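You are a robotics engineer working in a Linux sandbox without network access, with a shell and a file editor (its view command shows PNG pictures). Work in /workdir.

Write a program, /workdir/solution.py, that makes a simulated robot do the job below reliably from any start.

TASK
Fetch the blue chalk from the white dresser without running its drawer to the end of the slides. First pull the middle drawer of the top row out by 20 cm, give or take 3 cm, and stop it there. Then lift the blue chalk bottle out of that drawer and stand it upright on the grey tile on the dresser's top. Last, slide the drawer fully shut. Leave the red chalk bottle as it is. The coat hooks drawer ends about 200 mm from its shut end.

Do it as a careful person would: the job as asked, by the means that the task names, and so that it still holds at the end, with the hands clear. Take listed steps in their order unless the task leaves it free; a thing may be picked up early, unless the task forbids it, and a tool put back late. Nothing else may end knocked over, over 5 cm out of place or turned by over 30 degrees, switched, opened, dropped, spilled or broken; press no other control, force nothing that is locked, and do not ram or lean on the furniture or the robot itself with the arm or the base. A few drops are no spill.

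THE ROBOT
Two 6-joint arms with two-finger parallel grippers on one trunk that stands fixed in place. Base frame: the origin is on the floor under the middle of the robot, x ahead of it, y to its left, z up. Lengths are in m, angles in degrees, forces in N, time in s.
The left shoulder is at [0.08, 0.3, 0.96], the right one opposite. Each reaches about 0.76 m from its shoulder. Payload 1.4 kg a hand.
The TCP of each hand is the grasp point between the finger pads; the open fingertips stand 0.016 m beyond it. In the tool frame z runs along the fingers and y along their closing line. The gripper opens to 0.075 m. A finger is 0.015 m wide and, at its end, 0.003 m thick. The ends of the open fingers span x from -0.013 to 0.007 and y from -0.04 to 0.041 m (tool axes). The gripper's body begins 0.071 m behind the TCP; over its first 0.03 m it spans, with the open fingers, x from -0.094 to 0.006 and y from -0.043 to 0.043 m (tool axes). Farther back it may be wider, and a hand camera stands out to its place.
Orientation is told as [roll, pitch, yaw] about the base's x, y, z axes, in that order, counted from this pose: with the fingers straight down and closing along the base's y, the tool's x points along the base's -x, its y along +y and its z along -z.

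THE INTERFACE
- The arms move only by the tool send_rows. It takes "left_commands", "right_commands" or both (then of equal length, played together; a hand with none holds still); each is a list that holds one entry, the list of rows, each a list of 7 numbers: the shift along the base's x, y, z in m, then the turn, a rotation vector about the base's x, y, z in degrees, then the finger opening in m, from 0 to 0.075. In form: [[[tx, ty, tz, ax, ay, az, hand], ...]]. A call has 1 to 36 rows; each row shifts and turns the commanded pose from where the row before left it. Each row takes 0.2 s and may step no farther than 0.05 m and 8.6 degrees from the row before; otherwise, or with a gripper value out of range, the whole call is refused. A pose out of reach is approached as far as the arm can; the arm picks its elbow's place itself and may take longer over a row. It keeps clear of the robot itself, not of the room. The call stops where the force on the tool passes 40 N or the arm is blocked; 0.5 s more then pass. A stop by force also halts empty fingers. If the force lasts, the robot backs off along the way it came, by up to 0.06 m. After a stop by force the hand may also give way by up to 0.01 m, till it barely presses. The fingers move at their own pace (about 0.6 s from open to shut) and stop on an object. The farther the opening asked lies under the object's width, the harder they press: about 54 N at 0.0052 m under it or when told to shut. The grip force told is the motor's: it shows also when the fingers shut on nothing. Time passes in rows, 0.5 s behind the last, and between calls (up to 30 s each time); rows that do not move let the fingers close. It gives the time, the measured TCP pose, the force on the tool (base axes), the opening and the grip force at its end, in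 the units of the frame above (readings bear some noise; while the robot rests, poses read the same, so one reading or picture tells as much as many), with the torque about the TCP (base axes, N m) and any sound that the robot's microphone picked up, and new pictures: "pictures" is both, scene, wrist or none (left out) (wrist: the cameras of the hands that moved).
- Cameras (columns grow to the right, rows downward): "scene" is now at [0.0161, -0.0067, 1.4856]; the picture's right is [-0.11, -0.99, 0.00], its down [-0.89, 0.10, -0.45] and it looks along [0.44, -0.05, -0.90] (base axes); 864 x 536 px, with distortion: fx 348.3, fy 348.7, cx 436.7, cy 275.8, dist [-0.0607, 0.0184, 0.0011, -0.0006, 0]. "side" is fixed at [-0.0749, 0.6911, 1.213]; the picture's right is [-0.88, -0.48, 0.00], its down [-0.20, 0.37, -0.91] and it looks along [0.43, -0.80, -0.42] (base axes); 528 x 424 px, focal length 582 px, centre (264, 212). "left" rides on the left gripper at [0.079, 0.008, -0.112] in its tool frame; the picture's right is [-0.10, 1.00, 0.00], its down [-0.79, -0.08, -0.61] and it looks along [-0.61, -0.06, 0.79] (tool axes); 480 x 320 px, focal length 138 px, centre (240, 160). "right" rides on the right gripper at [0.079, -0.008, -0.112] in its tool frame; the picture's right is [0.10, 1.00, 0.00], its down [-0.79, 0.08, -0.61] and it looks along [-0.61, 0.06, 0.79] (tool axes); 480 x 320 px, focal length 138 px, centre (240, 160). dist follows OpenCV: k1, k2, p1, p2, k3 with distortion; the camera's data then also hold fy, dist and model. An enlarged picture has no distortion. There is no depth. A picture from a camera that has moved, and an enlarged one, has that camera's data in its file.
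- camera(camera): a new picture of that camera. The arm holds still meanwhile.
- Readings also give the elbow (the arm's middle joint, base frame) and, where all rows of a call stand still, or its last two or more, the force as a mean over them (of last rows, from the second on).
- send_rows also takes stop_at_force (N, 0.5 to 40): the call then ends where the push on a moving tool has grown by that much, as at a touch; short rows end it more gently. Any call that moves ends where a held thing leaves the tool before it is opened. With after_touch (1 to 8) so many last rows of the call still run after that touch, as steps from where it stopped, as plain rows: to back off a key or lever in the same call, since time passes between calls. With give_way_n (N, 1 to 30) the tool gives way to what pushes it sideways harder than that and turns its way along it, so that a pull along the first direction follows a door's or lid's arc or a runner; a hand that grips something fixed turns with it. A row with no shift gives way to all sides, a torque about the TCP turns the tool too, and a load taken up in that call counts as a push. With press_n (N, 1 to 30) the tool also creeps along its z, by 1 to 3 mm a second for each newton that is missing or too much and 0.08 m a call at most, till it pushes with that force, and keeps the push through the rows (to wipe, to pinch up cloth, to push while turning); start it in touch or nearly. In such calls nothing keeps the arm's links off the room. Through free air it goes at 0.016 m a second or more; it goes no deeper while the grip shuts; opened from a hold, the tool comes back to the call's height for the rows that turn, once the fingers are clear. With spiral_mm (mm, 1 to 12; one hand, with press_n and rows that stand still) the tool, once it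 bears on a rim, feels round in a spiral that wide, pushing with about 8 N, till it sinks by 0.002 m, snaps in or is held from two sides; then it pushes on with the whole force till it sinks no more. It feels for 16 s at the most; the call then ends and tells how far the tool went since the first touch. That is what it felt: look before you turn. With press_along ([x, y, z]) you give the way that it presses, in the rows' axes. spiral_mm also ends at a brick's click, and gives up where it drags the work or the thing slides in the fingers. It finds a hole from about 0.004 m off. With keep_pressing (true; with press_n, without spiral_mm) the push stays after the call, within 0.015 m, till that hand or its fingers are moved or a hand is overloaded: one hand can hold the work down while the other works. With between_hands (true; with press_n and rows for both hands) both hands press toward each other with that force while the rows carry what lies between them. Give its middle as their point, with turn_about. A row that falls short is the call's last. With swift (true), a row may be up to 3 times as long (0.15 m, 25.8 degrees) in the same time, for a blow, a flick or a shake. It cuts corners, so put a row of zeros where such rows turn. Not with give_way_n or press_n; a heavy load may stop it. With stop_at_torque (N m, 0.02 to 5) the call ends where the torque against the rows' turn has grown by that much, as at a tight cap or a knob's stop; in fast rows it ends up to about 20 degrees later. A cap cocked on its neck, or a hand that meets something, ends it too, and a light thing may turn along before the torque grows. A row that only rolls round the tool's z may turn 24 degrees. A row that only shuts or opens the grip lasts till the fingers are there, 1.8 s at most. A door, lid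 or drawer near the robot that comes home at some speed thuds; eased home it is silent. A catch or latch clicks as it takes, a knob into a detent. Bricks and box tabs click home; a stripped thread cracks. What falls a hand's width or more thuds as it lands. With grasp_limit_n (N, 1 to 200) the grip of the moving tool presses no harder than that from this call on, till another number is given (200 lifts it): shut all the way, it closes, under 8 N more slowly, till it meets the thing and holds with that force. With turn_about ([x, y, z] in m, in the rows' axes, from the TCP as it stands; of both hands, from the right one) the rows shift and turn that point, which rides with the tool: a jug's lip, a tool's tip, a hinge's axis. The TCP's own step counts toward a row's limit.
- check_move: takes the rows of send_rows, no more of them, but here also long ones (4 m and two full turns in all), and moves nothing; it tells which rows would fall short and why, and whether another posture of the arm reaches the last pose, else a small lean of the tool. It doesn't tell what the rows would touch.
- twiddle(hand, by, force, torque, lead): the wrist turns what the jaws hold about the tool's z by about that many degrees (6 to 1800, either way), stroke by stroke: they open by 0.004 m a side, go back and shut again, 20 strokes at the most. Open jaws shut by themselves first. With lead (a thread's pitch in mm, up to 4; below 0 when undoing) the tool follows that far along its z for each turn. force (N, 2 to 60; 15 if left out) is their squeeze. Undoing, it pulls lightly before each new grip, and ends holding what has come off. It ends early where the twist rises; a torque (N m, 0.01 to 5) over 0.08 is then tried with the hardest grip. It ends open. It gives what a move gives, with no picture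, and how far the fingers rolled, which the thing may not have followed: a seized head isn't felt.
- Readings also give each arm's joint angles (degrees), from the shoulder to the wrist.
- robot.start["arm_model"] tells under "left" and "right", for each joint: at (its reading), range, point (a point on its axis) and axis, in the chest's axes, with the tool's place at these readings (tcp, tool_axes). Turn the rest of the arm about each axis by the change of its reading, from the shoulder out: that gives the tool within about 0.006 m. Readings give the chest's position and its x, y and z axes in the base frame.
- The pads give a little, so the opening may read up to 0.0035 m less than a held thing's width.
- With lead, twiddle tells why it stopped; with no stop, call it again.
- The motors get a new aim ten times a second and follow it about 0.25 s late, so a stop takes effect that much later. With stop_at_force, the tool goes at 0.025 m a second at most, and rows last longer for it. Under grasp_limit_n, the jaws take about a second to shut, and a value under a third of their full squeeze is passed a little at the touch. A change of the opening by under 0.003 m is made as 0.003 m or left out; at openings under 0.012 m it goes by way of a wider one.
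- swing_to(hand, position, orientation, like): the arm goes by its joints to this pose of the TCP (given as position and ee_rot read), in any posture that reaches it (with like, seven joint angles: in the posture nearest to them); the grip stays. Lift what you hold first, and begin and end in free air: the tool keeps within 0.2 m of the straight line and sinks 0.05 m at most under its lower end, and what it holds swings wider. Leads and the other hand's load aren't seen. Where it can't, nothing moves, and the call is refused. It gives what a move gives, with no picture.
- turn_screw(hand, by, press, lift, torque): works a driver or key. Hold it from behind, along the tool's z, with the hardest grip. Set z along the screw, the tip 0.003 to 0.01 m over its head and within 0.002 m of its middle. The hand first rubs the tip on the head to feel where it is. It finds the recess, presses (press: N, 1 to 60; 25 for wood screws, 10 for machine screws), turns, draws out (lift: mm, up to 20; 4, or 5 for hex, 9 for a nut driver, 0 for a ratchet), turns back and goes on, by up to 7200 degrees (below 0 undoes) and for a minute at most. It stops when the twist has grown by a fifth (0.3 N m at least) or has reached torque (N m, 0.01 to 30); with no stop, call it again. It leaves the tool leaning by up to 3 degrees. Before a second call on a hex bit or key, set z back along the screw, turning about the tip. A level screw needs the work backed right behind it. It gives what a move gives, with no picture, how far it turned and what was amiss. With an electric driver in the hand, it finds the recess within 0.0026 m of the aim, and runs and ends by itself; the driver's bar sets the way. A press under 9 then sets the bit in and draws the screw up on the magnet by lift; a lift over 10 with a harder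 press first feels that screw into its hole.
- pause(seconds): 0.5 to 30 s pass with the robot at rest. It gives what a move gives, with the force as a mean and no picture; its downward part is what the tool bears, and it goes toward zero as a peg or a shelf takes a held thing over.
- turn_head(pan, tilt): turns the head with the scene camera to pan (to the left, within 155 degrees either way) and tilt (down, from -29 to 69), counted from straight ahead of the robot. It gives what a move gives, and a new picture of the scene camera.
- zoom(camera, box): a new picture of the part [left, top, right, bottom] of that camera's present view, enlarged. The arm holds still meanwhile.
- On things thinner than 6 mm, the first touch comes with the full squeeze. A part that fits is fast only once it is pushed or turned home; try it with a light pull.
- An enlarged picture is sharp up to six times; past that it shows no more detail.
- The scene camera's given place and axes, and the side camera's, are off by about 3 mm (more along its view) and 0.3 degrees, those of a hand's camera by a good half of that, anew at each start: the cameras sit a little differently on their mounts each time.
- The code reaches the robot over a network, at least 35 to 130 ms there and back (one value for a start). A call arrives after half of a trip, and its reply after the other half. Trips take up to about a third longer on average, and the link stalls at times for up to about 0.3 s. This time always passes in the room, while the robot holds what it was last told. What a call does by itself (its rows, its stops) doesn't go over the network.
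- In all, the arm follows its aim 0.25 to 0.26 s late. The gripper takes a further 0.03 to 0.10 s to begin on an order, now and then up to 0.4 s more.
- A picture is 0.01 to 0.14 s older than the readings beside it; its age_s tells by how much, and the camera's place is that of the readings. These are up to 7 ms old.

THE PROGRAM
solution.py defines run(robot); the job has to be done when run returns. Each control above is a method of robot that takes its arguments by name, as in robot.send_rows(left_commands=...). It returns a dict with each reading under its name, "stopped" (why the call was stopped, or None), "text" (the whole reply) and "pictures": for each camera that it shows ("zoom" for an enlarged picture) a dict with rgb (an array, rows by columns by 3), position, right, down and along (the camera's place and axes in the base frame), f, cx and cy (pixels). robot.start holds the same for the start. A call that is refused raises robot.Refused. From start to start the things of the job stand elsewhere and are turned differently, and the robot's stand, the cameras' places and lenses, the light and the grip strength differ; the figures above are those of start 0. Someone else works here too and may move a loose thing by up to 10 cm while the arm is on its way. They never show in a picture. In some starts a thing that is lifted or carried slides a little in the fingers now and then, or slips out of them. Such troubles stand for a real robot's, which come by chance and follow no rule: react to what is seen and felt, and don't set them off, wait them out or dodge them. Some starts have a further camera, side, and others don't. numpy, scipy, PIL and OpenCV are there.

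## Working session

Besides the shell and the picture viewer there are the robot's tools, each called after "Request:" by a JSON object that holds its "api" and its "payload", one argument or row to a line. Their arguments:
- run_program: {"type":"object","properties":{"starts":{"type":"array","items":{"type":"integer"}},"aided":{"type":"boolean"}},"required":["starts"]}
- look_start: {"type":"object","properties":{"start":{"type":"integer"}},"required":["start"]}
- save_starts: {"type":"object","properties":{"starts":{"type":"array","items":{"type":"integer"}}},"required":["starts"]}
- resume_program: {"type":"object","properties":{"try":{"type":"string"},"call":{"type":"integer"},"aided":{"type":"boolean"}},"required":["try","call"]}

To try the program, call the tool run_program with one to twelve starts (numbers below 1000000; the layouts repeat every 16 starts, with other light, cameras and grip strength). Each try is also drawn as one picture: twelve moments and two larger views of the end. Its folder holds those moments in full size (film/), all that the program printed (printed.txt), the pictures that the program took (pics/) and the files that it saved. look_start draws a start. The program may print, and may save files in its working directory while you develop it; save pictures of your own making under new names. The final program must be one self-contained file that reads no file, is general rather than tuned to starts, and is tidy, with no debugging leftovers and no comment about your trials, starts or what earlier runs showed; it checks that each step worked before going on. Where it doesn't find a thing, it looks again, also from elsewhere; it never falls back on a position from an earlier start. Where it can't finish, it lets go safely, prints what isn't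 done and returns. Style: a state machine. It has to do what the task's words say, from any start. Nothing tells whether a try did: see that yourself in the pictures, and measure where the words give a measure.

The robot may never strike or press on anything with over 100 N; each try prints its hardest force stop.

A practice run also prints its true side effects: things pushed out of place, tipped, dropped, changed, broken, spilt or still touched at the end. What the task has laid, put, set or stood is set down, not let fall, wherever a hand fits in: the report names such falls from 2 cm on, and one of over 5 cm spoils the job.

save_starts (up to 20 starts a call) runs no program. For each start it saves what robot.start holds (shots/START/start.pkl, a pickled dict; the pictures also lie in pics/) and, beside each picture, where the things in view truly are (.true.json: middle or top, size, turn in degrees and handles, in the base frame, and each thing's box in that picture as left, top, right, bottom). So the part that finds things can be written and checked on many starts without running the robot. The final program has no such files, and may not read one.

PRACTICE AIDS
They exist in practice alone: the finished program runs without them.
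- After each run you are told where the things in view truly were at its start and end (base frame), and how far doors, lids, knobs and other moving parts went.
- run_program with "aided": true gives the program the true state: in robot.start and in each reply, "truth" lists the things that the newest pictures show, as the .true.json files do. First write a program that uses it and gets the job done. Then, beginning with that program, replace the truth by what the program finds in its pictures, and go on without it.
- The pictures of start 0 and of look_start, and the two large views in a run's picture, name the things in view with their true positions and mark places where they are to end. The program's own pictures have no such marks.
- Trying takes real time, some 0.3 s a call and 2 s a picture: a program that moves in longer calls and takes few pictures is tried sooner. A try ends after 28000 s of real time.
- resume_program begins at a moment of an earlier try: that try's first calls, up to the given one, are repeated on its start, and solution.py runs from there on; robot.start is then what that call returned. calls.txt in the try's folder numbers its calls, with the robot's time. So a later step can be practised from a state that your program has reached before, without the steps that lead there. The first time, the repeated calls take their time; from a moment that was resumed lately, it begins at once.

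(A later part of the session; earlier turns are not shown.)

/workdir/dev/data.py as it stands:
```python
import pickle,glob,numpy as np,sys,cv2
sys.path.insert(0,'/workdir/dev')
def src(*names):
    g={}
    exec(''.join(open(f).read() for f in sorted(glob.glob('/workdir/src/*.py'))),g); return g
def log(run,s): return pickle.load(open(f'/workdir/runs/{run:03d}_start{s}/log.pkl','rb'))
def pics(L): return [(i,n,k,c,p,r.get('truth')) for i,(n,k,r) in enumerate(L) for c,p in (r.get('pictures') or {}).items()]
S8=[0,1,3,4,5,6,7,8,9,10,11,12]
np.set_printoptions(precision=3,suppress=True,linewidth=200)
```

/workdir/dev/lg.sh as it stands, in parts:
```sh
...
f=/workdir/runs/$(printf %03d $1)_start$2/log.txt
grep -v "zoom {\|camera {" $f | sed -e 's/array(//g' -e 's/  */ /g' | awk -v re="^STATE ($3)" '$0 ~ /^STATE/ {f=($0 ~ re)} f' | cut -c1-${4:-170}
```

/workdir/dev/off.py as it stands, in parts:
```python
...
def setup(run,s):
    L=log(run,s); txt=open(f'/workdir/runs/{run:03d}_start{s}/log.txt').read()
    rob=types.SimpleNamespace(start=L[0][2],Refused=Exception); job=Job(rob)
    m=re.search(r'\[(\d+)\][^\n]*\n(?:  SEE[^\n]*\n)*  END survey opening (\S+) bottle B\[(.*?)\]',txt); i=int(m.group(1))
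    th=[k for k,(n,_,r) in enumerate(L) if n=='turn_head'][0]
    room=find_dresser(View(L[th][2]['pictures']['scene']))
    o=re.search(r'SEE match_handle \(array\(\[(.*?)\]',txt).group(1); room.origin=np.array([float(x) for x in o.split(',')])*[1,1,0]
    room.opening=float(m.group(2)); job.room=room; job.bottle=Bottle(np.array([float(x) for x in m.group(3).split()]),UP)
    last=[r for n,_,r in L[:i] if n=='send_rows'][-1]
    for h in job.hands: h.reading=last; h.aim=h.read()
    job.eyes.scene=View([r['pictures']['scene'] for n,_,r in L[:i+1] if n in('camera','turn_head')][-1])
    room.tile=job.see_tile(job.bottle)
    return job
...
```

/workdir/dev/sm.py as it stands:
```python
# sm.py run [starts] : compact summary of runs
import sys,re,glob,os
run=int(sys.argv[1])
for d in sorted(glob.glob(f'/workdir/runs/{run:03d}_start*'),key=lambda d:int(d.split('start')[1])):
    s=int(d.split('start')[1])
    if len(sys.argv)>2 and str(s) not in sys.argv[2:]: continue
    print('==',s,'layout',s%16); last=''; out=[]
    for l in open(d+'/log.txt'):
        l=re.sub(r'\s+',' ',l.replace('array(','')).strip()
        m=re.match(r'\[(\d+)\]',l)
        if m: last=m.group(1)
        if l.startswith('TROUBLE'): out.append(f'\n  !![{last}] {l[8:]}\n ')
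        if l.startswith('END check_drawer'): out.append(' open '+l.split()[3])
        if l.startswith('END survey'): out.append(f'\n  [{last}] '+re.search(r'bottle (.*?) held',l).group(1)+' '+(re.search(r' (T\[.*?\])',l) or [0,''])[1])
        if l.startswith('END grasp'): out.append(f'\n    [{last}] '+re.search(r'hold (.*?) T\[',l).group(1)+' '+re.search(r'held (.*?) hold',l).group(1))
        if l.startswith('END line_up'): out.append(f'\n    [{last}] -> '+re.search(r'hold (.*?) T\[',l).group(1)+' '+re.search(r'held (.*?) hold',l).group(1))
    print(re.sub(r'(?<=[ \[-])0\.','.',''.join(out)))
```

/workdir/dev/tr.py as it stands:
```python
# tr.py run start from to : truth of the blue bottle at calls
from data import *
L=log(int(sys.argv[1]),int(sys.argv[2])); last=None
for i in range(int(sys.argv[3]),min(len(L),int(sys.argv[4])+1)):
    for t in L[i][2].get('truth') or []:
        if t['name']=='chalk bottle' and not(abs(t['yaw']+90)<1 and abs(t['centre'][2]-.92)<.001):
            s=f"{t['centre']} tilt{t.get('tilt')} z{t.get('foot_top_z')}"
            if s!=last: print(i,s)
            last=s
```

Request:
{"api": "run_program", "payload": {
  "starts": [16,17,19,22,23,24,25,26,29,31,36,46],
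  "aided": true
}}

```text
start 16: the program ran to its end; ended at 265 s after 189 calls; force stops 0; side effects: none; picture: runs/018_start16/film.png
truly, at the start (base frame, m): coat hooks drawer middle [0.647, 0.05, 0.645], slid to 0.0 (shut 0.0, open 0.32); floor tile middle [0.595, -0.063, 0.844], turned -4.0 degrees; wall tile middle [0.596, -0.43, 0.864], turned -91.0 degrees; wall tile middle [0.596, -0.428, 0.85], turned -89.0 degrees; wall tile middle [0.596, -0.431, 0.857], turned -91.0 degrees; wall tile middle [0.596, -0.429, 0.843], turned -90.0 degrees; chalk bottle middle [0.67, -0.303, 0.92], turned -90.0 degrees; paint tin middle [0.611, 0.471, 0.901], turned -92.0 degrees; wall tile middle [0.685, -0.431, 0.864], turned -89.0 degrees; wall tile middle [0.686, -0.429, 0.857], turned -94.0 degrees; wall tile middle [0.686, -0.428, 0.85], turned -87.0 degrees; wall tile middle [0.686, -0.432, 0.843], turned -94.0 degrees; bulbs drawer middle [0.647, -0.386, 0.645], slid to 0.0 (shut 0.0, open 0.32); paint tin middle [0.734, 0.47, 0.901], turned -86.0 degrees; wood filler tub middle [0.61, 0.612, 0.882], turned -88.0 degrees; rosettes drawer middle [0.647, 0.486, 0.645], slid to 0.0 (shut 0.0, open 0.32)
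truly, at the end (base frame, m): coat hooks drawer middle [0.647, 0.05, 0.645], slid to -0.0 (shut 0.0, open 0.32); chalk bottle middle [0.602, -0.06, 0.929], turned 13.0 degrees; floor tile middle [0.595, -0.063, 0.844], turned -4.0 degrees; paint tin middle [0.611, 0.471, 0.901], turned -92.0 degrees; wall tile middle [0.596, -0.43, 0.864], turned -91.0 degrees; wall tile middle [0.596, -0.431, 0.857], turned -91.0 degrees; wall tile middle [0.596, -0.428, 0.85], turned -89.0 degrees; wall tile middle [0.596, -0.429, 0.843], turned -90.0 degrees; wood filler tub middle [0.61, 0.612, 0.882], turned -88.0 degrees
truly, parts that move: coat hooks drawer slides from 0 (shut) to 320 (open) mm: 0 at the start, 0 to 215.4 on the way, -0 at the end; bulbs drawer slides from 0 (shut) to 320 (open) mm: 0 at the start, 0 to 0 on the way, 0 at the end; rosettes drawer slides from 0 (shut) to 320 (open) mm: 0 at the start, 0 to 0 on the way, 0 at the end; spare drawer slides from 0 (shut) to 320 (open) mm: 0 at the start, 0 to 0 on the way, 0 at the end
Done: the blue chalk stands on the tile and the drawer is shut.

start 17: the program ran to its end; ended at 262 s after 184 calls; force stops 0; side effects: none; picture: runs/018_start17/film.png
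truly, at the start (base frame, m): coat hooks drawer middle [0.747, 0.05, 0.645], slid to 0.0 (shut 0.0, open 0.32); floor tile middle [0.733, -0.029, 0.844], turned -45.0 degrees; wall tile middle [0.696, -0.43, 0.864], turned -91.0 degrees; wall tile middle [0.696, -0.428, 0.85], turned -89.0 degrees; wall tile middle [0.696, -0.431, 0.857], turned -91.0 degrees; wall tile middle [0.696, -0.429, 0.843], turned -90.0 degrees; paint tin middle [0.711, 0.471, 0.901], turned -92.0 degrees; chalk bottle middle [0.77, -0.283, 0.92], turned -90.0 degrees; wall tile middle [0.785, -0.431, 0.864], turned -89.0 degrees; wall tile middle [0.786, -0.429, 0.857], turned -94.0 degrees; wall tile middle [0.786, -0.428, 0.85], turned -87.0 degrees; wall tile middle [0.786, -0.432, 0.843], turned -94.0 degrees; bulbs drawer middle [0.747, -0.386, 0.645], slid to 0.0 (shut 0.0, open 0.32); wood filler tub middle [0.71, 0.612, 0.882], turned -88.0 degrees
truly, at the end (base frame, m): coat hooks drawer middle [0.747, 0.05, 0.645], slid to -0.0 (shut 0.0, open 0.32); chalk bottle middle [0.737, -0.028, 0.929], turned 78.0 degrees; floor tile middle [0.733, -0.029, 0.844], turned -45.0 degrees
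truly, parts that move: coat hooks drawer slides from 0 (shut) to 320 (open) mm: 0 at the start, 0 to 209.3 on the way, -0 at the end; bulbs drawer slides from 0 (shut) to 320 (open) mm: 0 at the start, 0 to 0 on the way, 0 at the end; spare drawer slides from 0 (shut) to 320 (open) mm: 0 at the start, 0 to 0 on the way, 0 at the end
set_down: the right hand is held back
Done: the blue chalk stands on the tile and the drawer is shut.

start 19: the program ran to its end; ended at 308 s after 221 calls; force stops 0; side effects: none; picture: runs/018_start19/film.png
truly, at the start (base frame, m): coat hooks drawer middle [0.647, 0.05, 0.645], slid to 0.0 (shut 0.0, open 0.32); floor tile middle [0.785, -0.009, 0.844], turned 129.0 degrees; wall tile middle [0.596, -0.43, 0.864], turned -91.0 degrees; wall tile middle [0.596, -0.428, 0.85], turned -89.0 degrees; wall tile middle [0.596, -0.431, 0.857], turned -91.0 degrees; wall tile middle [0.596, -0.429, 0.843], turned -90.0 degrees; paint tin middle [0.611, 0.471, 0.901], turned -92.0 degrees; wall tile middle [0.685, -0.431, 0.864], turned -89.0 degrees; wall tile middle [0.686, -0.429, 0.857], turned -94.0 degrees; wall tile middle [0.686, -0.428, 0.85], turned -87.0 degrees; wall tile middle [0.686, -0.432, 0.843], turned -94.0 degrees; bulbs drawer middle [0.647, -0.386, 0.645], slid to 0.0 (shut 0.0, open 0.32); paint tin middle [0.734, 0.47, 0.901], turned -86.0 degrees; wood filler tub middle [0.61, 0.612, 0.882], turned -88.0 degrees; rosettes drawer middle [0.647, 0.486, 0.645], slid to 0.0 (shut 0.0, open 0.32)
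truly, at the end (base frame, m): coat hooks drawer middle [0.647, 0.05, 0.645], slid to -0.0 (shut 0.0, open 0.32); chalk bottle middle [0.759, -0.019, 0.929], turned -41.0 degrees; floor tile middle [0.785, -0.009, 0.844], turned 129.0 degrees; paint tin middle [0.611, 0.471, 0.901], turned -92.0 degrees; wall tile middle [0.596, -0.43, 0.864], turned -91.0 degrees; wall tile middle [0.596, -0.431, 0.857], turned -91.0 degrees; wall tile middle [0.596, -0.428, 0.85], turned -89.0 degrees; wall tile middle [0.596, -0.429, 0.843], turned -90.0 degrees; wood filler tub middle [0.61, 0.612, 0.882], turned -88.0 degrees
truly, parts that move: coat hooks drawer slides from 0 (shut) to 320 (open) mm: 0 at the start, 0 to 213 on the way, -0 at the end; bulbs drawer slides from 0 (shut) to 320 (open) mm: 0 at the start, 0 to 0 on the way, 0 at the end; rosettes drawer slides from 0 (shut) to 320 (open) mm: 0 at the start, 0 to 0 on the way, 0 at the end; spare drawer slides from 0 (shut) to 320 (open) mm: 0 at the start, 0 to 0 on the way, 0 at the end
Done: the blue chalk stands on the tile and the drawer is shut.

start 22: the program ran to its end; ended at 264 s after 193 calls; force stops 0; side effects: none; picture: runs/018_start22/film.png
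truly, at the start (base frame, m): coat hooks drawer middle [0.647, -0.05, 0.645], slid to 0.0 (shut 0.0, open 0.32); floor tile middle [0.74, 0.024, 0.844], turned -155.0 degrees; paint tin middle [0.611, 0.371, 0.901], turned -92.0 degrees; wood filler tub middle [0.61, 0.512, 0.882], turned -88.0 degrees; wall tile middle [0.596, -0.528, 0.85], turned -89.0 degrees; wall tile middle [0.596, -0.53, 0.864], turned -91.0 degrees; wall tile middle [0.596, -0.529, 0.843], turned -90.0 degrees; wall tile middle [0.596, -0.531, 0.857], turned -91.0 degrees; paint tin middle [0.734, 0.37, 0.901], turned -86.0 degrees; rosettes drawer middle [0.647, 0.386, 0.645], slid to 0.0 (shut 0.0, open 0.32); wall tile middle [0.685, -0.531, 0.864], turned -89.0 degrees; bulbs drawer middle [0.647, -0.486, 0.645], slid to 0.0 (shut 0.0, open 0.32); wood filler tub middle [0.729, 0.512, 0.882], turned -86.0 degrees
truly, at the end (base frame, m): coat hooks drawer middle [0.647, -0.05, 0.645], slid to -0.0 (shut 0.0, open 0.32); chalk bottle middle [0.739, 0.026, 0.929], turned -27.0 degrees; floor tile middle [0.74, 0.024, 0.844], turned -155.0 degrees; wall tile middle [0.596, -0.53, 0.864], turned -91.0 degrees; wall tile middle [0.596, -0.531, 0.857], turned -91.0 degrees; wood filler tub middle [0.61, 0.512, 0.882], turned -88.0 degrees; wall tile middle [0.596, -0.528, 0.85], turned -89.0 degrees; wall tile middle [0.596, -0.529, 0.843], turned -90.0 degrees; paint tin middle [0.611, 0.371, 0.901], turned -92.0 degrees
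truly, parts that move: coat hooks drawer slides from 0 (shut) to 320 (open) mm: 0 at the start, 0 to 211.7 on the way, -0 at the end; rosettes drawer slides from 0 (shut) to 320 (open) mm: 0 at the start, 0 to 0 on the way, 0 at the end; bulbs drawer slides from 0 (shut) to 320 (open) mm: 0 at the start, 0 to 0 on the way, 0 at the end; spare drawer slides from 0 (shut) to 320 (open) mm: 0 at the start, 0 to 0 on the way, 0 at the end
Done: the blue chalk stands on the tile and the drawer is shut.

start 23: the program ran to its end; ended at 195 s after 139 calls; force stops 0; side effects: none; picture: runs/018_start23/film.png
truly, at the start (base frame, m): coat hooks drawer middle [0.747, -0.05, 0.645], slid to 0.0 (shut 0.0, open 0.32); floor tile middle [0.683, 0.035, 0.844], turned 24.0 degrees; paint tin middle [0.711, 0.371, 0.901], turned -92.0 degrees; wall tile middle [0.696, -0.528, 0.85], turned -89.0 degrees; wall tile middle [0.696, -0.53, 0.864], turned -91.0 degrees; chalk bottle middle [0.77, -0.23, 0.92], turned -90.0 degrees; wood filler tub middle [0.71, 0.512, 0.882], turned -88.0 degrees; wall tile middle [0.696, -0.529, 0.843], turned -90.0 degrees; wall tile middle [0.696, -0.531, 0.857], turned -91.0 degrees; rosettes drawer middle [0.747, 0.386, 0.645], slid to 0.0 (shut 0.0, open 0.32); paint tin middle [0.834, 0.37, 0.901], turned -86.0 degrees
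truly, at the end (base frame, m): coat hooks drawer middle [0.747, -0.05, 0.645], slid to -0.0 (shut 0.0, open 0.32); chalk bottle middle [0.688, 0.031, 0.929], turned 8.0 degrees; floor tile middle [0.683, 0.035, 0.844], turned 24.0 degrees
truly, parts that move: coat hooks drawer slides from 0 (shut) to 320 (open) mm: 0 at the start, 0 to 213.8 on the way, -0 at the end; rosettes drawer slides from 0 (shut) to 320 (open) mm: 0 at the start, 0 to 0 on the way, 0 at the end; spare drawer slides from 0 (shut) to 320 (open) mm: 0 at the start, 0 to 0 on the way, 0 at the end
Done: the blue chalk stands on the tile and the drawer is shut.

start 24: the program ran to its end; ended at 261 s after 178 calls; force stops 0; side effects: none; picture: runs/018_start24/film.png
truly, at the start (base frame, m): coat hooks drawer middle [0.697, 0.0, 0.645], slid to 0.0 (shut 0.0, open 0.32); floor tile middle [0.63, 0.049, 0.844], turned -98.0 degrees; chalk bottle middle [0.653, -0.22, 0.92], turned -90.0 degrees; paint tin middle [0.661, 0.421, 0.901], turned -92.0 degrees; wall tile middle [0.646, -0.478, 0.85], turned -89.0 degrees; wall tile middle [0.646, -0.48, 0.864], turned -91.0 degrees; wall tile middle [0.646, -0.481, 0.857], turned -91.0 degrees; wall tile middle [0.646, -0.479, 0.843], turned -90.0 degrees; wood filler tub middle [0.66, 0.562, 0.882], turned -88.0 degrees; wall tile middle [0.736, -0.479, 0.857], turned -94.0 degrees; wall tile middle [0.735, -0.481, 0.864], turned -89.0 degrees; wall tile middle [0.736, -0.478, 0.85], turned -87.0 degrees; wall tile middle [0.736, -0.482, 0.843], turned -94.0 degrees; paint tin middle [0.784, 0.42, 0.901], turned -86.0 degrees; bulbs drawer middle [0.697, -0.436, 0.645], slid to 0.0 (shut 0.0, open 0.32);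 rosettes drawer middle [0.697, 0.436, 0.645], slid to 0.0 (shut 0.0, open 0.32)
truly, at the end (base frame, m): coat hooks drawer middle [0.697, 0.0, 0.645], slid to -0.0 (shut 0.0, open 0.32); chalk bottle middle [0.633, 0.046, 0.929], turned -84.0 degrees; floor tile middle [0.63, 0.049, 0.844], turned -98.0 degrees; wall tile middle [0.646, -0.48, 0.864], turned -91.0 degrees; wall tile middle [0.646, -0.481, 0.857], turned -91.0 degrees; wall tile middle [0.646, -0.478, 0.85], turned -89.0 degrees; wall tile middle [0.646, -0.479, 0.843], turned -90.0 degrees; paint tin middle [0.661, 0.421, 0.901], turned -92.0 degrees; wood filler tub middle [0.66, 0.562, 0.882], turned -88.0 degrees
truly, parts that move: coat hooks drawer slides from 0 (shut) to 320 (open) mm: 0 at the start, 0 to 208.7 on the way, -0 at the end; bulbs drawer slides from 0 (shut) to 320 (open) mm: 0 at the start, 0 to 0 on the way, 0 at the end; rosettes drawer slides from 0 (shut) to 320 (open) mm: 0 at the start, 0 to 0 on the way, 0 at the end; spare drawer slides from 0 (shut) to 320 (open) mm: 0 at the start, 0 to 0 on the way, 0 at the end
Done: the blue chalk stands on the tile and the drawer is shut.

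start 25: the program ran to its end; ended at 233 s after 165 calls; force stops 0; side effects: none; picture: runs/018_start25/film.png
truly, at the start (base frame, m): coat hooks drawer middle [0.697, 0.0, 0.645], slid to 0.0 (shut 0.0, open 0.32); floor tile middle [0.766, 0.02, 0.844], turned 176.0 degrees; paint tin middle [0.661, 0.421, 0.901], turned -92.0 degrees; wall tile middle [0.646, -0.478, 0.85], turned -89.0 degrees; wall tile middle [0.646, -0.48, 0.864], turned -91.0 degrees; wall tile middle [0.646, -0.481, 0.857], turned -91.0 degrees; wall tile middle [0.646, -0.479, 0.843], turned -90.0 degrees; chalk bottle middle [0.72, -0.173, 0.92], turned -90.0 degrees; wood filler tub middle [0.66, 0.562, 0.882], turned -88.0 degrees; wall tile middle [0.736, -0.479, 0.857], turned -94.0 degrees; wall tile middle [0.735, -0.481, 0.864], turned -89.0 degrees; wall tile middle [0.736, -0.478, 0.85], turned -87.0 degrees; wall tile middle [0.736, -0.482, 0.843], turned -94.0 degrees; paint tin middle [0.784, 0.42, 0.901], turned -86.0 degrees; bulbs drawer middle [0.697, -0.436, 0.645], slid to 0.0 (shut 0.0, open 0.32); rosettes drawer middle [0.697, 0.436, 0.645], slid to 0.0 (shut 0.0, open 0.32)
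truly, at the end (base frame, m): coat hooks drawer middle [0.488, 0.0, 0.645], slid to 0.2087 (shut 0.0, open 0.32); chalk bottle middle [0.733, 0.033, 0.929], turned 128.0 degrees; floor tile middle [0.766, 0.02, 0.844], turned 176.0 degrees; wall tile middle [0.646, -0.48, 0.864], turned -91.0 degrees; wall tile middle [0.646, -0.481, 0.857], turned -91.0 degrees; wall tile middle [0.646, -0.478, 0.85], turned -89.0 degrees; wall tile middle [0.646, -0.479, 0.843], turned -90.0 degrees
truly, parts that move: coat hooks drawer slides from 0 (shut) to 320 (open) mm: 0 at the start, 0 to 208.7 on the way, 208.7 at the end; bulbs drawer slides from 0 (shut) to 320 (open) mm: 0 at the start, 0 to 0 on the way, 0 at the end; rosettes drawer slides from 0 (shut) to 320 (open) mm: 0 at the start, 0 to 0 on the way, 0 at the end; spare drawer slides from 0 (shut) to 320 (open) mm: 0 at the start, 0 to 0 on the way, 0 at the end
set_down: the left hand is held back
recover: the left hand is held back
recover: the left hand is held back
recover: the left hand is held back
recover: the left hand is held back
recover: the left hand is held back
recover: the left hand is held back
recover: the left hand is held back
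recover: the left hand is held back
recover: the left hand is held back
recover: the left hand is held back
recover: the left hand is held back
recover: the left hand is held back
Too many attempts at: recover.
Not done: stand the blue chalk on the tile; shut the drawer; check the result.

start 26: the program ran to its end; ended at 271 s after 200 calls; force stops 0; side effects: none; picture: runs/018_start26/film.png
truly, at the start (base frame, m): coat hooks drawer middle [0.563, 0.493, 0.645], slid to 0.0 (shut 0.0, open 0.32); floor tile middle [0.654, 0.531, 0.844], turned 146.0 degrees; paint tin middle [0.241, 0.765, 0.901], turned -47.0 degrees; wood filler tub middle [0.14, 0.864, 0.882], turned -43.0 degrees; paint tin middle [0.328, 0.851, 0.901], turned -41.0 degrees; rosettes drawer middle [0.255, 0.801, 0.645], slid to 0.0 (shut 0.0, open 0.32); wood filler tub middle [0.225, 0.948, 0.882], turned -41.0 degrees
truly, at the end (base frame, m): coat hooks drawer middle [0.563, 0.493, 0.645], slid to -0.0 (shut 0.0, open 0.32); chalk bottle middle [0.651, 0.526, 0.929], turned -143.0 degrees; floor tile middle [0.654, 0.531, 0.844], turned 146.0 degrees; paint tin middle [0.241, 0.765, 0.901], turned -47.0 degrees; wood filler tub middle [0.14, 0.864, 0.882], turned -43.0 degrees; paint tin middle [0.328, 0.851, 0.901], turned -41.0 degrees; rosettes drawer middle [0.255, 0.801, 0.645], slid to 0.0 (shut 0.0, open 0.32); wood filler tub middle [0.225, 0.948, 0.882], turned -41.0 degrees
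truly, parts that move: coat hooks drawer slides from 0 (shut) to 320 (open) mm: 0 at the start, 0 to 206.3 on the way, -0 at the end; rosettes drawer slides from 0 (shut) to 320 (open) mm: 0 at the start, 0 to 0 on the way, 0 at the end; spare drawer slides from 0 (shut) to 320 (open) mm: 0 at the start, 0 to 0 on the way, 0 at the end; bulbs drawer slides from 0 (shut) to 320 (open) mm: 0 at the start, 0 to 0 on the way, 0 at the end
Done: the blue chalk stands on the tile and the drawer is shut.

start 29: the program ran to its end; ended at 353 s after 257 calls; force stops 0; side effects: none; picture: runs/018_start29/film.png
truly, at the start (base frame, m): coat hooks drawer middle [0.647, -0.05, 0.645], slid to 0.0 (shut 0.0, open 0.32); floor tile middle [0.62, -0.051, 0.844], turned 53.0 degrees; paint tin middle [0.611, 0.371, 0.901], turned -92.0 degrees; chalk bottle middle [0.67, -0.23, 0.92], turned -90.0 degrees; wood filler tub middle [0.61, 0.512, 0.882], turned -88.0 degrees; wall tile middle [0.596, -0.528, 0.85], turned -89.0 degrees; wall tile middle [0.596, -0.53, 0.864], turned -91.0 degrees; wall tile middle [0.596, -0.529, 0.843], turned -90.0 degrees; wall tile middle [0.596, -0.531, 0.857], turned -91.0 degrees; paint tin middle [0.734, 0.37, 0.901], turned -86.0 degrees; rosettes drawer middle [0.647, 0.386, 0.645], slid to 0.0 (shut 0.0, open 0.32); wall tile middle [0.686, -0.529, 0.857], turned -94.0 degrees; wall tile middle [0.685, -0.531, 0.864], turned -89.0 degrees; wall tile middle [0.686, -0.528, 0.85], turned -87.0 degrees; wall tile middle [0.686, -0.532, 0.843], turned -94.0 degrees; wood filler tub middle [0.729, 0.512, 0.882], turned -86.0 degrees
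truly, at the end (base frame, m): coat hooks drawer middle [0.647, -0.05, 0.645], slid to -0.0 (shut 0.0, open 0.32); chalk bottle middle [0.616, -0.054, 0.929], turned 54.0 degrees; floor tile middle [0.62, -0.051, 0.844], turned 53.0 degrees; wall tile middle [0.596, -0.53, 0.864], turned -91.0 degrees; wall tile middle [0.596, -0.531, 0.857], turned -91.0 degrees; wall tile middle [0.596, -0.528, 0.85], turned -89.0 degrees; wall tile middle [0.596, -0.529, 0.843], turned -90.0 degrees; paint tin middle [0.611, 0.371, 0.901], turned -92.0 degrees; wood filler tub middle [0.61, 0.512, 0.882], turned -88.0 degrees
truly, parts that move: coat hooks drawer slides from 0 (shut) to 320 (open) mm: 0 at the start, 0 to 213.9 on the way, -0 at the end; rosettes drawer slides from 0 (shut) to 320 (open) mm: 0 at the start, 0 to 0 on the way, 0 at the end; bulbs drawer slides from 0 (shut) to 320 (open) mm: 0 at the start, 0 to 0 on the way, 0 at the end; spare drawer slides from 0 (shut) to 320 (open) mm: 0 at the start, 0 to 0 on the way, 0 at the end
grasp: the right arm was stopped: stopped in row 5 (right hand): the arm was blocked (forearm on something outside); the commanded pose is now the measured one
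Done: the blue chalk stands on the tile and the drawer is shut.

start 31: the program ran to its end; ended at 333 s after 242 calls; force stops 0; side effects: none; picture: runs/018_start31/film.png
truly, at the start (base frame, m): coat hooks drawer middle [0.647, 0.0, 0.645], slid to 0.0 (shut 0.0, open 0.32); floor tile middle [0.741, -0.009, 0.844], turned -113.0 degrees; paint tin middle [0.611, 0.421, 0.901], turned -92.0 degrees; wall tile middle [0.596, -0.48, 0.864], turned -91.0 degrees; wall tile middle [0.596, -0.478, 0.85], turned -89.0 degrees; wall tile middle [0.596, -0.481, 0.857], turned -91.0 degrees; wall tile middle [0.596, -0.479, 0.843], turned -90.0 degrees; wall tile middle [0.686, -0.479, 0.857], turned -94.0 degrees; wood filler tub middle [0.61, 0.562, 0.882], turned -88.0 degrees; wall tile middle [0.685, -0.481, 0.864], turned -89.0 degrees; wall tile middle [0.686, -0.478, 0.85], turned -87.0 degrees; wall tile middle [0.686, -0.482, 0.843], turned -94.0 degrees; paint tin middle [0.734, 0.42, 0.901], turned -86.0 degrees; bulbs drawer middle [0.647, -0.436, 0.645], slid to 0.0 (shut 0.0, open 0.32); rosettes drawer middle [0.647, 0.436, 0.645], slid to 0.0 (shut 0.0, open 0.32); wood filler tub middle [0.729, 0.562, 0.882], turned -86.0 degrees
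truly, at the end (base frame, m): coat hooks drawer middle [0.647, 0.0, 0.645], slid to -0.0 (shut 0.0, open 0.32); chalk bottle middle [0.717, -0.018, 0.929], turned -131.0 degrees; floor tile middle [0.741, -0.009, 0.844], turned -113.0 degrees; wall tile middle [0.596, -0.48, 0.864], turned -91.0 degrees; wall tile middle [0.596, -0.481, 0.857], turned -91.0 degrees; wall tile middle [0.596, -0.478, 0.85], turned -89.0 degrees; wall tile middle [0.596, -0.479, 0.843], turned -90.0 degrees; paint tin middle [0.611, 0.421, 0.901], turned -92.0 degrees; wood filler tub middle [0.61, 0.562, 0.882], turned -88.0 degrees; wall tile middle [0.685, -0.481, 0.864], turned -89.0 degrees
truly, parts that move: coat hooks drawer slides from 0 (shut) to 320 (open) mm: 0 at the start, 0 to 213.1 on the way, -0 at the end; bulbs drawer slides from 0 (shut) to 320 (open) mm: 0 at the start, 0 to 0 on the way, 0 at the end; rosettes drawer slides from 0 (shut) to 320 (open) mm: 0 at the start, 0 to 0 on the way, 0 at the end; spare drawer slides from 0 (shut) to 320 (open) mm: 0 at the start, 0 to 0 on the way, 0 at the end
Done: the blue chalk stands on the tile and the drawer is shut.

start 36: the program ran to its end; ended at 192 s after 139 calls; force stops 0; side effects: none; picture: runs/018_start36/film.png
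truly, at the start (base frame, m): coat hooks drawer middle [0.697, 0.05, 0.645], slid to 0.0 (shut 0.0, open 0.32); floor tile middle [0.693, 0.251, 0.844], turned 119.0 degrees; wall tile middle [0.646, -0.43, 0.864], turned -91.0 degrees; wall tile middle [0.646, -0.428, 0.85], turned -89.0 degrees; wall tile middle [0.646, -0.431, 0.857], turned -91.0 degrees; wall tile middle [0.646, -0.429, 0.843], turned -90.0 degrees; paint tin middle [0.661, 0.471, 0.901], turned -92.0 degrees; wall tile middle [0.735, -0.431, 0.864], turned -89.0 degrees; wall tile middle [0.736, -0.429, 0.857], turned -94.0 degrees; wall tile middle [0.736, -0.428, 0.85], turned -87.0 degrees; wall tile middle [0.736, -0.432, 0.843], turned -94.0 degrees; bulbs drawer middle [0.697, -0.386, 0.645], slid to 0.0 (shut 0.0, open 0.32); wood filler tub middle [0.66, 0.612, 0.882], turned -88.0 degrees; chalk bottle middle [0.72, -0.034, 0.92], turned -90.0 degrees; paint tin middle [0.784, 0.47, 0.901], turned -86.0 degrees; rosettes drawer middle [0.697, 0.486, 0.645], slid to 0.0 (shut 0.0, open 0.32)
truly, at the end (base frame, m): coat hooks drawer middle [0.697, 0.05, 0.645], slid to 0.0 (shut 0.0, open 0.32); chalk bottle middle [0.691, 0.25, 0.929], turned 119.0 degrees; floor tile middle [0.693, 0.251, 0.844], turned 119.0 degrees; wall tile middle [0.646, -0.43, 0.864], turned -91.0 degrees; wall tile middle [0.646, -0.431, 0.857], turned -91.0 degrees; paint tin middle [0.661, 0.471, 0.901], turned -92.0 degrees; wall tile middle [0.646, -0.428, 0.85], turned -89.0 degrees; wall tile middle [0.646, -0.429, 0.843], turned -90.0 degrees; wood filler tub middle [0.66, 0.612, 0.882], turned -88.0 degrees
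truly, parts that move: coat hooks drawer slides from 0 (shut) to 320 (open) mm: 0 at the start, 0 to 207.5 on the way, 0 at the end; bulbs drawer slides from 0 (shut) to 320 (open) mm: 0 at the start, 0 to 0 on the way, 0 at the end; rosettes drawer slides from 0 (shut) to 320 (open) mm: 0 at the start, 0 to 0 on the way, 0 at the end; spare drawer slides from 0 (shut) to 320 (open) mm: 0 at the start, 0 to 0 on the way, 0 at the end
Done: the blue chalk stands on the tile and the drawer is shut.

start 46: the program ran to its end; ended at 184 s after 133 calls; force stops 0; side effects: none; picture: runs/018_start46/film.png
truly, at the start (base frame, m): coat hooks drawer middle [0.747, -0.05, 0.645], slid to 0.0 (shut 0.0, open 0.32); floor tile middle [0.751, -0.083, 0.844], turned 101.0 degrees; paint tin middle [0.711, 0.371, 0.901], turned -92.0 degrees; chalk bottle middle [0.77, -0.306, 0.92], turned -90.0 degrees; wall tile middle [0.696, -0.528, 0.85], turned -89.0 degrees; wall tile middle [0.696, -0.53, 0.864], turned -91.0 degrees; wall tile middle [0.696, -0.529, 0.843], turned -90.0 degrees; wall tile middle [0.696, -0.531, 0.857], turned -91.0 degrees; wood filler tub middle [0.71, 0.512, 0.882], turned -88.0 degrees; rosettes drawer middle [0.747, 0.386, 0.645], slid to 0.0 (shut 0.0, open 0.32); paint tin middle [0.834, 0.37, 0.901], turned -86.0 degrees
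truly, at the end (base frame, m): coat hooks drawer middle [0.747, -0.05, 0.645], slid to -0.0 (shut 0.0, open 0.32); chalk bottle middle [0.741, -0.086, 0.929], turned -174.0 degrees; floor tile middle [0.751, -0.083, 0.844], turned 101.0 degrees
truly, parts that move: coat hooks drawer slides from 0 (shut) to 320 (open) mm: 0 at the start, 0 to 214 on the way, -0 at the end; rosettes drawer slides from 0 (shut) to 320 (open) mm: 0 at the start, 0 to 0 on the way, 0 at the end; spare drawer slides from 0 (shut) to 320 (open) mm: 0 at the start, 0 to 0 on the way, 0 at the end
Done: the blue chalk stands on the tile and the drawer is shut.
```

```bash
cd /workdir
cat > dev/seg.sh <<'E'
#!/bin/bash
# seg.sh run start from to [width]: log lines between two calls
f=/workdir/runs/$(printf %03d $1)_start$2/log.txt
awk -v a=$3 -v b=$4 '{ if (match($0,/^  \[[0-9]+\]/)) n=substr($0,4,RLENGTH-4)+0; if (n>=a && n<=b) print }' $f | grep -v "zoom {\|camera {" | sed -e 's/array(//g' -e 's/  */ /g' -e 's/ t[0-9.]* \([lr]\) n/ \1 n/' -e 's/\([[ -]\)0\./\1./g' -e 's/\([0-9]\)\. /\1 /g' -e 's/\([0-9]\)\.\]/\1]/g' | cut -c1-${5:-150}
E
chmod +x dev/seg.sh; python3 dev/sm.py 18 25 17 29 | cut -c1-170 | uniq | head -34
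```

```text
== 17 layout 1
 open .2089
  [47] B[.5227 .0988 .593 ][ . -. 1.] T[ .7251 -.0207 .849 ]
    [65] H right [.523 .099 .665] az75 t55 way60 B[.0589 .0006 .0416][-.816 .007 -.578]
    [76] -> H right [ .657 -.195 .913] az10 t54 way60 B[ .0574 -. .0455][-.814 . -.581]
  [96] B[ .6669 -.1896 .84 ][-. -. 1.] T[ .7251 -.0207 .849 ]
    [111] H right [ .667 -.19 .925] az8 t70 way60 B[ .0792 -. .0328][-.923 . -.385]
    [120] -> H right [ .718 -.024 .956] az23 t70 way60 B[ .1003 -. .0363][-.942 -. -.335]
  !![133] set_down the right hand is held back
  open .2088
  [143] B[ .734 -.0215 .849 ][. . 1.] T[ .7291 -.0206 .849 ] open -.0001
  [184] B[ .7338 -.0215 .849 ][. . 1.] T[ .7291 -.0206 .849 ]
== 25 layout 9
 open .2074
  [49] B[.5173 .0348 .593 ][-. . 1.] T[.7577 .0176 .849 ]
    [66] H right [.517 .035 .678] az60 t55 way85 B[ .0684 -. .0509][-.764 -. -.646]
    [79] -> H right [.619 .001 .924] az28 t49 way60 B[ .0677 -. .0496][-.753 . -.658]
  [102] B[.6203 .0011 .84 ][-. . 1.] T[.7617 .0177 .849 ]
    [118] H left [.62 .001 .939] az-23 t75 way85 B[.0971 . .0265][-.963 . -.269]
    [127] -> H left [.743 .025 .955] az-22 t75 way60 B[.1023 . .0266][-.965 . -.264]
  !![141] set_down the left hand is held back
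 
  !![143] recover the left hand is held back
 
  !![145] recover the left hand is held back
 
  !![147] recover the left hand is held back
 
  !![149] recover the left hand is held back
 
  !![151] recover the left hand is held back
 
  !![153] recover the left hand is held back
 
```

```bash
cd /workdir; dev/seg.sh 18 25 123 145 140 | grep -v "STATE\|END"; cd dev; python3 tr.py 18 25 123 145; python3 - <<'E'
from data import *
L=log(18,25)
for i in (124,130,136,140,141,143): print(i,L[i][2].get('left_joint angles'),L[i][2].get('left_elbow'))
E
cd ..; echo; dev/seg.sh 18 17 128 135 140 | grep -v "STATE\|END"
```

```text
 [123] l n8 d[33 7 36] a[-1 -1 .] g0.000 -> [.6614, .0112, .9819] [-12.0, -72.2, -6.9] lag [ 7 -2 24] F [-12.3, 5.4, -3.3] w .0491 33.8 
 [124] l n5 d[80 21 -.] a[1 1 .] g0.000 -> [.7396, .0305, .9865] [-11.7, -71.7, -6.5] lag [ 9 . 20] F [-7.7, 3.1, -.9] w .0491 34.7 ['left h
 SEE match_bottle (B[.7272 .0285 .8936][-.007 .007 1 ], B[.7263 .03 .8886][.004 .02 1 ])
 SEE survey_top T[.7576 .0216 .849 ]
 SEE match_bottle (B[.7259 .029 .8886][-.002 .005 1 ], B[.7268 .0269 .8809][ .005 -.009 1 ])
 ERR [([ 3.2, -8.1, -8.4]), [ 3.7, -2.1, 5.3]))]
 [128] l n4 d[1 5 8] a[-1 -. 1] g0.000 -> [.7414, .0338, 1.0028] [-14.6, -73.2, -3.6] lag [ 8 2 12] F [-4.1, 1.4, .3] w .0491 34.1 
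 [129] l n4 d[-1 2 -8] a[. 1 1] g0.000 -> [.7386, .0366, .9643] [-10.5, -68.9, -7.1] lag [10 1 42] F [9.4, -3.2, -3.8] w .0491 34.3 
 [130] l n6 d[ 1 -1 26] a[-1 -3 .] g0.000 -> [.7409, .036, .9917] [-13.1, -72.0, -4.6] lag [ 8 1 40] F [-2.1, .2, -3.8] w .0491 34.3 
 [131] l n7 d[ 13 -6 -22] a[-. -. .] g0.000 -> [.7437, .036, 1.005] [-14.6, -73.8, -2.7] lag [18 -5 5] F [.0, .5, .1] w .0491 34.3 ['left ha
 [132] l n9 d[ 11 -6 -38] a[ 1 2 -.] g0.000 -> [.7463, .0355, .9783] [-13.0, -72.3, -4.3] lag [ 27 -10 -6] F [1.6, -.3, -2.8] w .0491 34.0 [
 [133] l n4 d[ . . -5] a[. . .] g0.000 -> [.7458, .0356, .9549] [-11.5, -70.8, -5.6] lag [ 27 -10 12] F [5.6, -3.0, -3.3] w .0491 34.2 
 [134] l n4 d[ . . -5] a[. . .] g0.000 -> [.7459, .0355, .951] [-11.8, -71.0, -5.4] lag [ 27 -10 11] F [9.3, -4.3, -3.1] w .0491 34.4 
 [135] l n4 d[ . . -5] a[. . .] g0.000 -> [.7466, .0352, .95] [-12.2, -71.4, -5.1] lag [ 26 -10 7] F [8.1, -2.9, -1.9] w .0491 33.9 
 [136] l n4 d[ . . -5] a[. . .] g0.000 -> [.7469, .0346, .9488] [-12.9, -72.1, -4.5] lag [26 -9 3] F [16.6, -6.5, -1.8] w .0491 34.1 
 [137] l n4 d[ . . -5] a[. . .] g0.000 -> [.7471, .0348, .9472] [-13.3, -72.4, -4.1] lag [ 26 -10 -.] F [9.3, -3.7, -.9] w .0491 34.1 
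 [138] l n4 d[. . 6] a[. . .] g0.000 -> [.7466, .0356, .9571] [-13.2, -72.4, -4.1] lag [ 26 -10 -4] F [9.0, -3.8, -2.3] w .0491 33.8 
 ERR [([ 5.4, -8 , -7.7]), [ 3.7, -2.1, 5.3]))]
 [139] l n1 d[. . .] a[. . .] g0.069 -> [.752, .0328, .9782] [-17.8, -75.9, .5] lag [ 21 -8 -25] F [7.1, -3.4, 1.0] w .0692 .0 
 [140] l n6 d[-18 7 17] a[-. -. -.] g0.069 -> [.7344, .0384, .9917] [-17.6, -75.7, .0] lag [ 21 -7 -22] F [14.2, -5.3, .2] w .0692 .2 
 [141] l n4 d[-10 3 9] a[ . . -.] g0.069 -> [.7254, .0425, 1.0007] [-17.3, -75.6, -.2] lag [ 19 -8 -22] F [6.4, -3.2, -.8] w .0692 .0 
TROUBLE set_down the left hand is held back
 [142] l n8 d[-48 32 8] a[-1 4 3] g0.069 -> [.677, .0713, 1.0128] [-19.1, -71.6, 4.2] lag [ 20 -5 -25] F [2.4, -.7, -.8] w .0692 .1 
 [143] l n4 d[-9 1 13] a[ . -. -1] g0.069 -> [.6698, .0728, 1.0295] [-20.4, -72.3, 5.2] lag [ 18 -6 -29] F [7.5, -2.1, .5] w .0692 .0 
TROUBLE recover the left hand is held back
 [144] l n13 d[-231 210 -27] a[-5 35 27] g0.069 -> [.4392, .2859, 1.0084] [-12.6, -38.2, 27.1] lag [ 18 -9 -34] F [5.0, -1.8, 2.3] w .0692 .
 [145] l n5 d[-9 6 20] a[ 1 -1 1] g0.069 -> [.428, .2901, 1.022] [-11.9, -37.9, 27.1] lag [ 20 -7 -28] F [-.1, -.4, -3.0] w .0692 .0 
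TROUBLE recover the left hand is held back
123 [0.648, 0.011, 0.967] tilt0 z[0.887, 1.048]
124 [0.731, 0.027, 0.966] tilt1 z[0.885, 1.046]
125 [0.731, 0.027, 0.961] tilt2 z[0.88, 1.042]
126 [0.731, 0.027, 0.96] tilt2 z[0.879, 1.041]
128 [0.733, 0.029, 0.974] tilt1 z[0.893, 1.054]
129 [0.728, 0.032, 0.941] tilt4 z[0.859, 1.023]
130 [0.732, 0.031, 0.97] tilt1 z[0.889, 1.05]
131 [0.736, 0.031, 0.986] tilt1 z[0.906, 1.067]
132 [0.738, 0.031, 0.958] tilt0 z[0.878, 1.038]
133 [0.736, 0.032, 0.932] tilt2 z[0.851, 1.013]
134 [0.734, 0.032, 0.93] tilt2 z[0.849, 1.011]
135 [0.735, 0.032, 0.93] tilt1 z[0.849, 1.01]
136 [0.735, 0.032, 0.929] tilt0 z[0.849, 1.01]
137 [0.734, 0.032, 0.929] tilt0 z[0.849, 1.009]
138 [0.735, 0.032, 0.937] tilt0 z[0.857, 1.017]
139 [0.733, 0.033, 0.929] tilt0 z[0.849, 1.009]
124 [22.0, 71.5, 0.0, 18.9, 17.5, 93.0, 4.8] [0.311, 0.199, 1.0441]
130 [21.6, 70.8, 0.0, 19.4, 17.4, 93.1, 5.2] [0.31, 0.2009, 1.0469]
136 [21.6, 70.1, 0.0, 30.8, 6.6, 93.4, 5.2] [0.3088, 0.201, 1.0502]
140 [21.7, 59.8, 0.0, 44.4, -0.5, 93.5, 5.3] [0.2911, 0.208, 1.093]
141 [21.6, 55.8, 0.0, 49.7, -1.7, 93.5, 5.2] [0.282, 0.212, 1.1081]
143 [21.1, 37.9, 0.0, 72.3, -3.6, 94.8, 7.8] [0.2301, 0.234, 1.1682]

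 [128] r n4 d[ . . -5] a[. . .] g0.000 -> [.7452, -.035, .9707] [9.1, -73.1, 8.1] lag [14 3 10] F [7.0, 4.2, 2.2] w .0492 31.3 
 [129] r n4 d[ . . -5] a[. . .] g0.000 -> [.7463, -.035, .9702] [9.5, -73.6, 7.7] lag [13 3 6] F [7.2, 3.0, 2.0] w .0492 31.3 
 [130] r n4 d[. . 6] a[. . .] g0.000 -> [.7448, -.0353, .9708] [8.8, -72.8, 8.4] lag [14 3 11] F [-8.7, -3.9, -1.5] w .0492 30.9 
 ERR [([ 21.2, 18.4, -14.2]), [-4.8, -.3, -4.4]))]
 [131] r n1 d[. . .] a[. . .] g0.069 -> [.7445, -.0354, .9746] [9.5, -73.0, 7.7] lag [15 3 7] F [-4.3, -1.2, -.8] w .069 .2 
 [132] r n4 d[-7 -3 5] a[-. -. -.] g0.069 -> [.7381, -.0393, .9661] [8.6, -71.8, 8.5] lag [14 4 20] F [8.1, 4.0, .8] w .069 .0 
 [133] r n4 d[ 1 -1 -13] a[-. 1 -.] g0.069 -> [.7382, -.0394, .967] [8.8, -72.0, 8.3] lag [14 4 7] F [-12.5, -5.1, -1.0] w .069 .0 
TROUBLE set_down the right hand is held back
 [134] r n5 d[-14 -7 4] a[ . . -.] g0.069 -> [.7246, -.0463, .9586] [8.3, -70.6, 8.6] lag [14 4 19] F [9.8, 3.1, -.1] w .069 .1 
 [135] r n5 d[-19 -8 11] a[ . -1 -1] g0.069 -> [.7068, -.0555, .9691] [8.5, -72.1, 7.7] lag [13 5 19] F [4.8, 1.8, -.6] w .069 .0 
```

```bash
cd /workdir; python3 dev/sm.py 18 29 | cut -c1-150; n=$(grep -B3 "TROUBLE grasp" runs/018_start29/log.txt | grep -o "^  \[[0-9]*\]" | tail -1 | tr -d ' []'); dev/seg.sh 18 29 $((n-4)) $((n+2)) 150 | grep -v "STATE\|END"; cd dev; python3 - <<E
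from data import *
L=log(18,29)
for i in range($n-2,$n+1): print(i,L[i][2].get('right_joint angles'),L[i][2].get('right_elbow'))
E
```

```text
== 29 layout 13
 open .1522 open .2149
  [73] B[ .3553 -.0159 .593 ][. . 1.] T[ .6187 -.0544 .849 ]
  !![91] grasp the right arm was stopped: stopped in row 5 (right hand): the arm was blocked (forearm on something outside); the commanded pose is now
  open .2149
  [104] B[ .3553 -.016 .593 ][ . -. 1.] T[ .6187 -.0544 .849 ]
    [120] H right [ .355 -.016 .705] az52 t-10 way0 B[-.0196 -. .109 ][ .193 . -.981]
    [127] -> H right [ .399 -.02 .704] az99 t-11 way0 B[-.0194 -. .1092][ .193 . -.981]
  [145] B[ .392 -.0231 .593 ][. . 1.] T[ .6187 -.0544 .849 ]
    [159] H right [ .392 -.023 .692] az82 t45 way30 B[ .0681 -. .0725][-.644 -. -.765]
    [169] -> H right [ .608 -.059 .953] az24 t42 way60 B[ .0712 -. .0754][-.67 . -.742]
  [189] B[ .6165 -.0572 .849 ][ . -. 1.] T[ .6147 -.0504 .849 ] open .1239 open .0
  [257] B[ .6165 -.0572 .849 ][ . -. 1.] T[ .6187 -.0544 .849 ]
 [87] r n3 d[-2 -1 -2] a[-. 1 .] g0.069 -> [.3611, -.012, .7326] [-8.0, -68.8, 112.3] lag [-5 . -8] F [-3.7, -.3, 2.9] w .0686 .0 ['the right forearm 
 [88] r n3 d[-3 -1 -2] a[-. 1 .] g0.069 -> [.3611, -.0123, .7333] [-7.9, -69.0, 112.4] lag [ -8 -1 -11] F [-5.8, -.6, 4.8] w .0686 .0 ['the right fore
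 [89] r n3 d[-3 -1 -3] a[-1 1 -.] g0.069 -> [.3598, -.0118, .7333] [-6.8, -69.1, 111.4] lag [-11 -3 -13] F [-6.7, -.1, 5.6] w .0686 .1 ['the right for
 [90] r n3 d[-2 -2 -2] a[-. 1 -.] g0.069 -> [.3596, -.0127, .7331] [-5.7, -69.1, 110.2] lag [-12 -3 -15] F [-12.6, -.2, 8.4] w .0686 .1 ['the right fo
 [91] r n5 d[ -. -. -17] a[-. 1 .] g0.069 -> [.3656, -.0102, .7332] [-13.1, -68.8, 117.4] lag [-18 -6 -33] F [2.9, 1.5, -2.6] w .0686 .0 stopped in ro
TROUBLE grasp the right arm was stopped: stopped in row 5 (right hand): the arm was blocked (forearm on something outside); the commanded pose is now 
 [92] r n1 d[. . .] a[. . .] g0.069 -> [.3654, -.0101, .7332] [-13.0, -68.8, 117.3] lag [ . -. .] F [-.7, -.6, -.1] w .0686 .0 ['hardest press of base
 [93] r n4 d[. . 9] a[-. -. .] g0.069 -> [.3607, -.0123, .7358] [-8.7, -68.9, 113.3] lag [5 2 6] F [2.7, .6, -3.1] w .0686 .0 ['hardest press of base,
89 [24.6, 50.6, 0.0, 117.5, -13.7, 23.2, -65.1] [0.2641, -0.2072, 1.1269]
90 [24.5, 50.6, 0.0, 117.4, -13.3, 23.1, -65.0] [0.2641, -0.2072, 1.1269]
91 [24.5, 51.0, 0.0, 117.3, -15.4, 23.3, -65.8] [0.2648, -0.2074, 1.1261]
```

```bash
cd /workdir/dev; python3 - <<'E'
from data import *
import re,collections
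def extra(r): return [l for l in r['text'].split('\n') if not re.match(r'(t:|left_|right_|chest|head|left joints|right joints|left forearm x)',l)]
L=log(18,25)
for i in (124,131,132): print(i,extra(L[i][2]))
print([k for k in L[124][2]])
L=log(18,29)
for i in range(83,93):
    if L[i][0]=='send_rows': print(i,L[i][2]['right_position'],L[i][2]['right_force'],extra(L[i][2]))
c=collections.Counter()
for f in glob.glob('/workdir/runs/01[568]_start*/log.txt'):
    for l in open(f):
        for m in re.findall(r"'([^']*(?:touch|press|reach|lean)[^']*)'",l): c[(f.split('/')[-2],re.sub(r'[-\d.]+','#',m)[:60])]+=1
for k in sorted(c): print(k,c[k])
E
```

```text
124 ['left hand out of reach, approached as far as the arm can: row 5 (row 5: the arm is stretched; short by 0.004 m and 0.0 degrees)']
131 ['left hand out of reach, approached as far as the arm can: row 4 (row 4: the arm is stretched; short by 0.006 m and 0.0 degrees)']
132 ['left hand out of reach, approached as far as the arm can: row 5 (row 5: the arm is stretched; short by 0.006 m and 0.0 degrees)']
['stopped', 'text', 't', 'left_position', 'left_ee_rot', 'left_force', 'left_ft_torque', 'left_width', 'left_grip_force', 'left_joint angles', 'left_elbow', 'left hand out of reach, approached as far as the arm can', 'right_position', 'right_ee_rot', 'right_force', 'right_ft_torque', 'right_width', 'right_grip_force', 'right_joint angles', 'right_elbow', "left joints allow a turn about the tool's z of", 'chest position', 'chest axes', 'head pan, tilt', 'truth', 'pictures']
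83 [0.3567, -0.0134, 0.7618] [-0.7, -1.0, 2.3] []
84 [0.3553, -0.0142, 0.7421] [-2.1, -1.9, 2.0] []
85 [0.3602, -0.0122, 0.7323] [-1.9, -1.5, 2.5] []
87 [0.3611, -0.012, 0.7326] [-3.7, -0.3, 2.9] ['the right forearm leant on something, up to 13 N']
88 [0.3611, -0.0123, 0.7333] [-5.8, -0.6, 4.8] ['the right forearm leant on something, up to 20 N']
89 [0.3598, -0.0118, 0.7333] [-6.7, -0.1, 5.6] ['the right forearm leant on something, up to 13 N']
90 [0.3596, -0.0127, 0.7331] [-12.6, -0.2, 8.4] ['the right forearm leant on something, up to 20 N']
91 [0.3656, -0.0102, 0.7332] [2.9, 1.5, -2.6] ['the right forearm leant on something, up to 39 N', 'hardest press of base, trunk or arm so far: 37 N', 'stops so far: 1', 'stopped in row 5 (right hand): the arm was blocked (forearm on something outside); the commanded pose is now the measured one']
92 [0.3654, -0.0101, 0.7332] [-0.7, -0.6, -0.1] ['hardest press of base, trunk or arm so far: 37 N', 'stops so far: 1']
('016_start9', 'left hand out of reach, approached as far as the arm can: ro') 1
('018_start17', 'right hand out of reach, approached as far as the arm can: r') 3
('018_start25', 'left hand out of reach, approached as far as the arm can: ro') 3
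('018_start29', 'hardest press of base, trunk or arm so far: # N') 129
('018_start29', 'the right forearm leant on something, up to # N') 5
```

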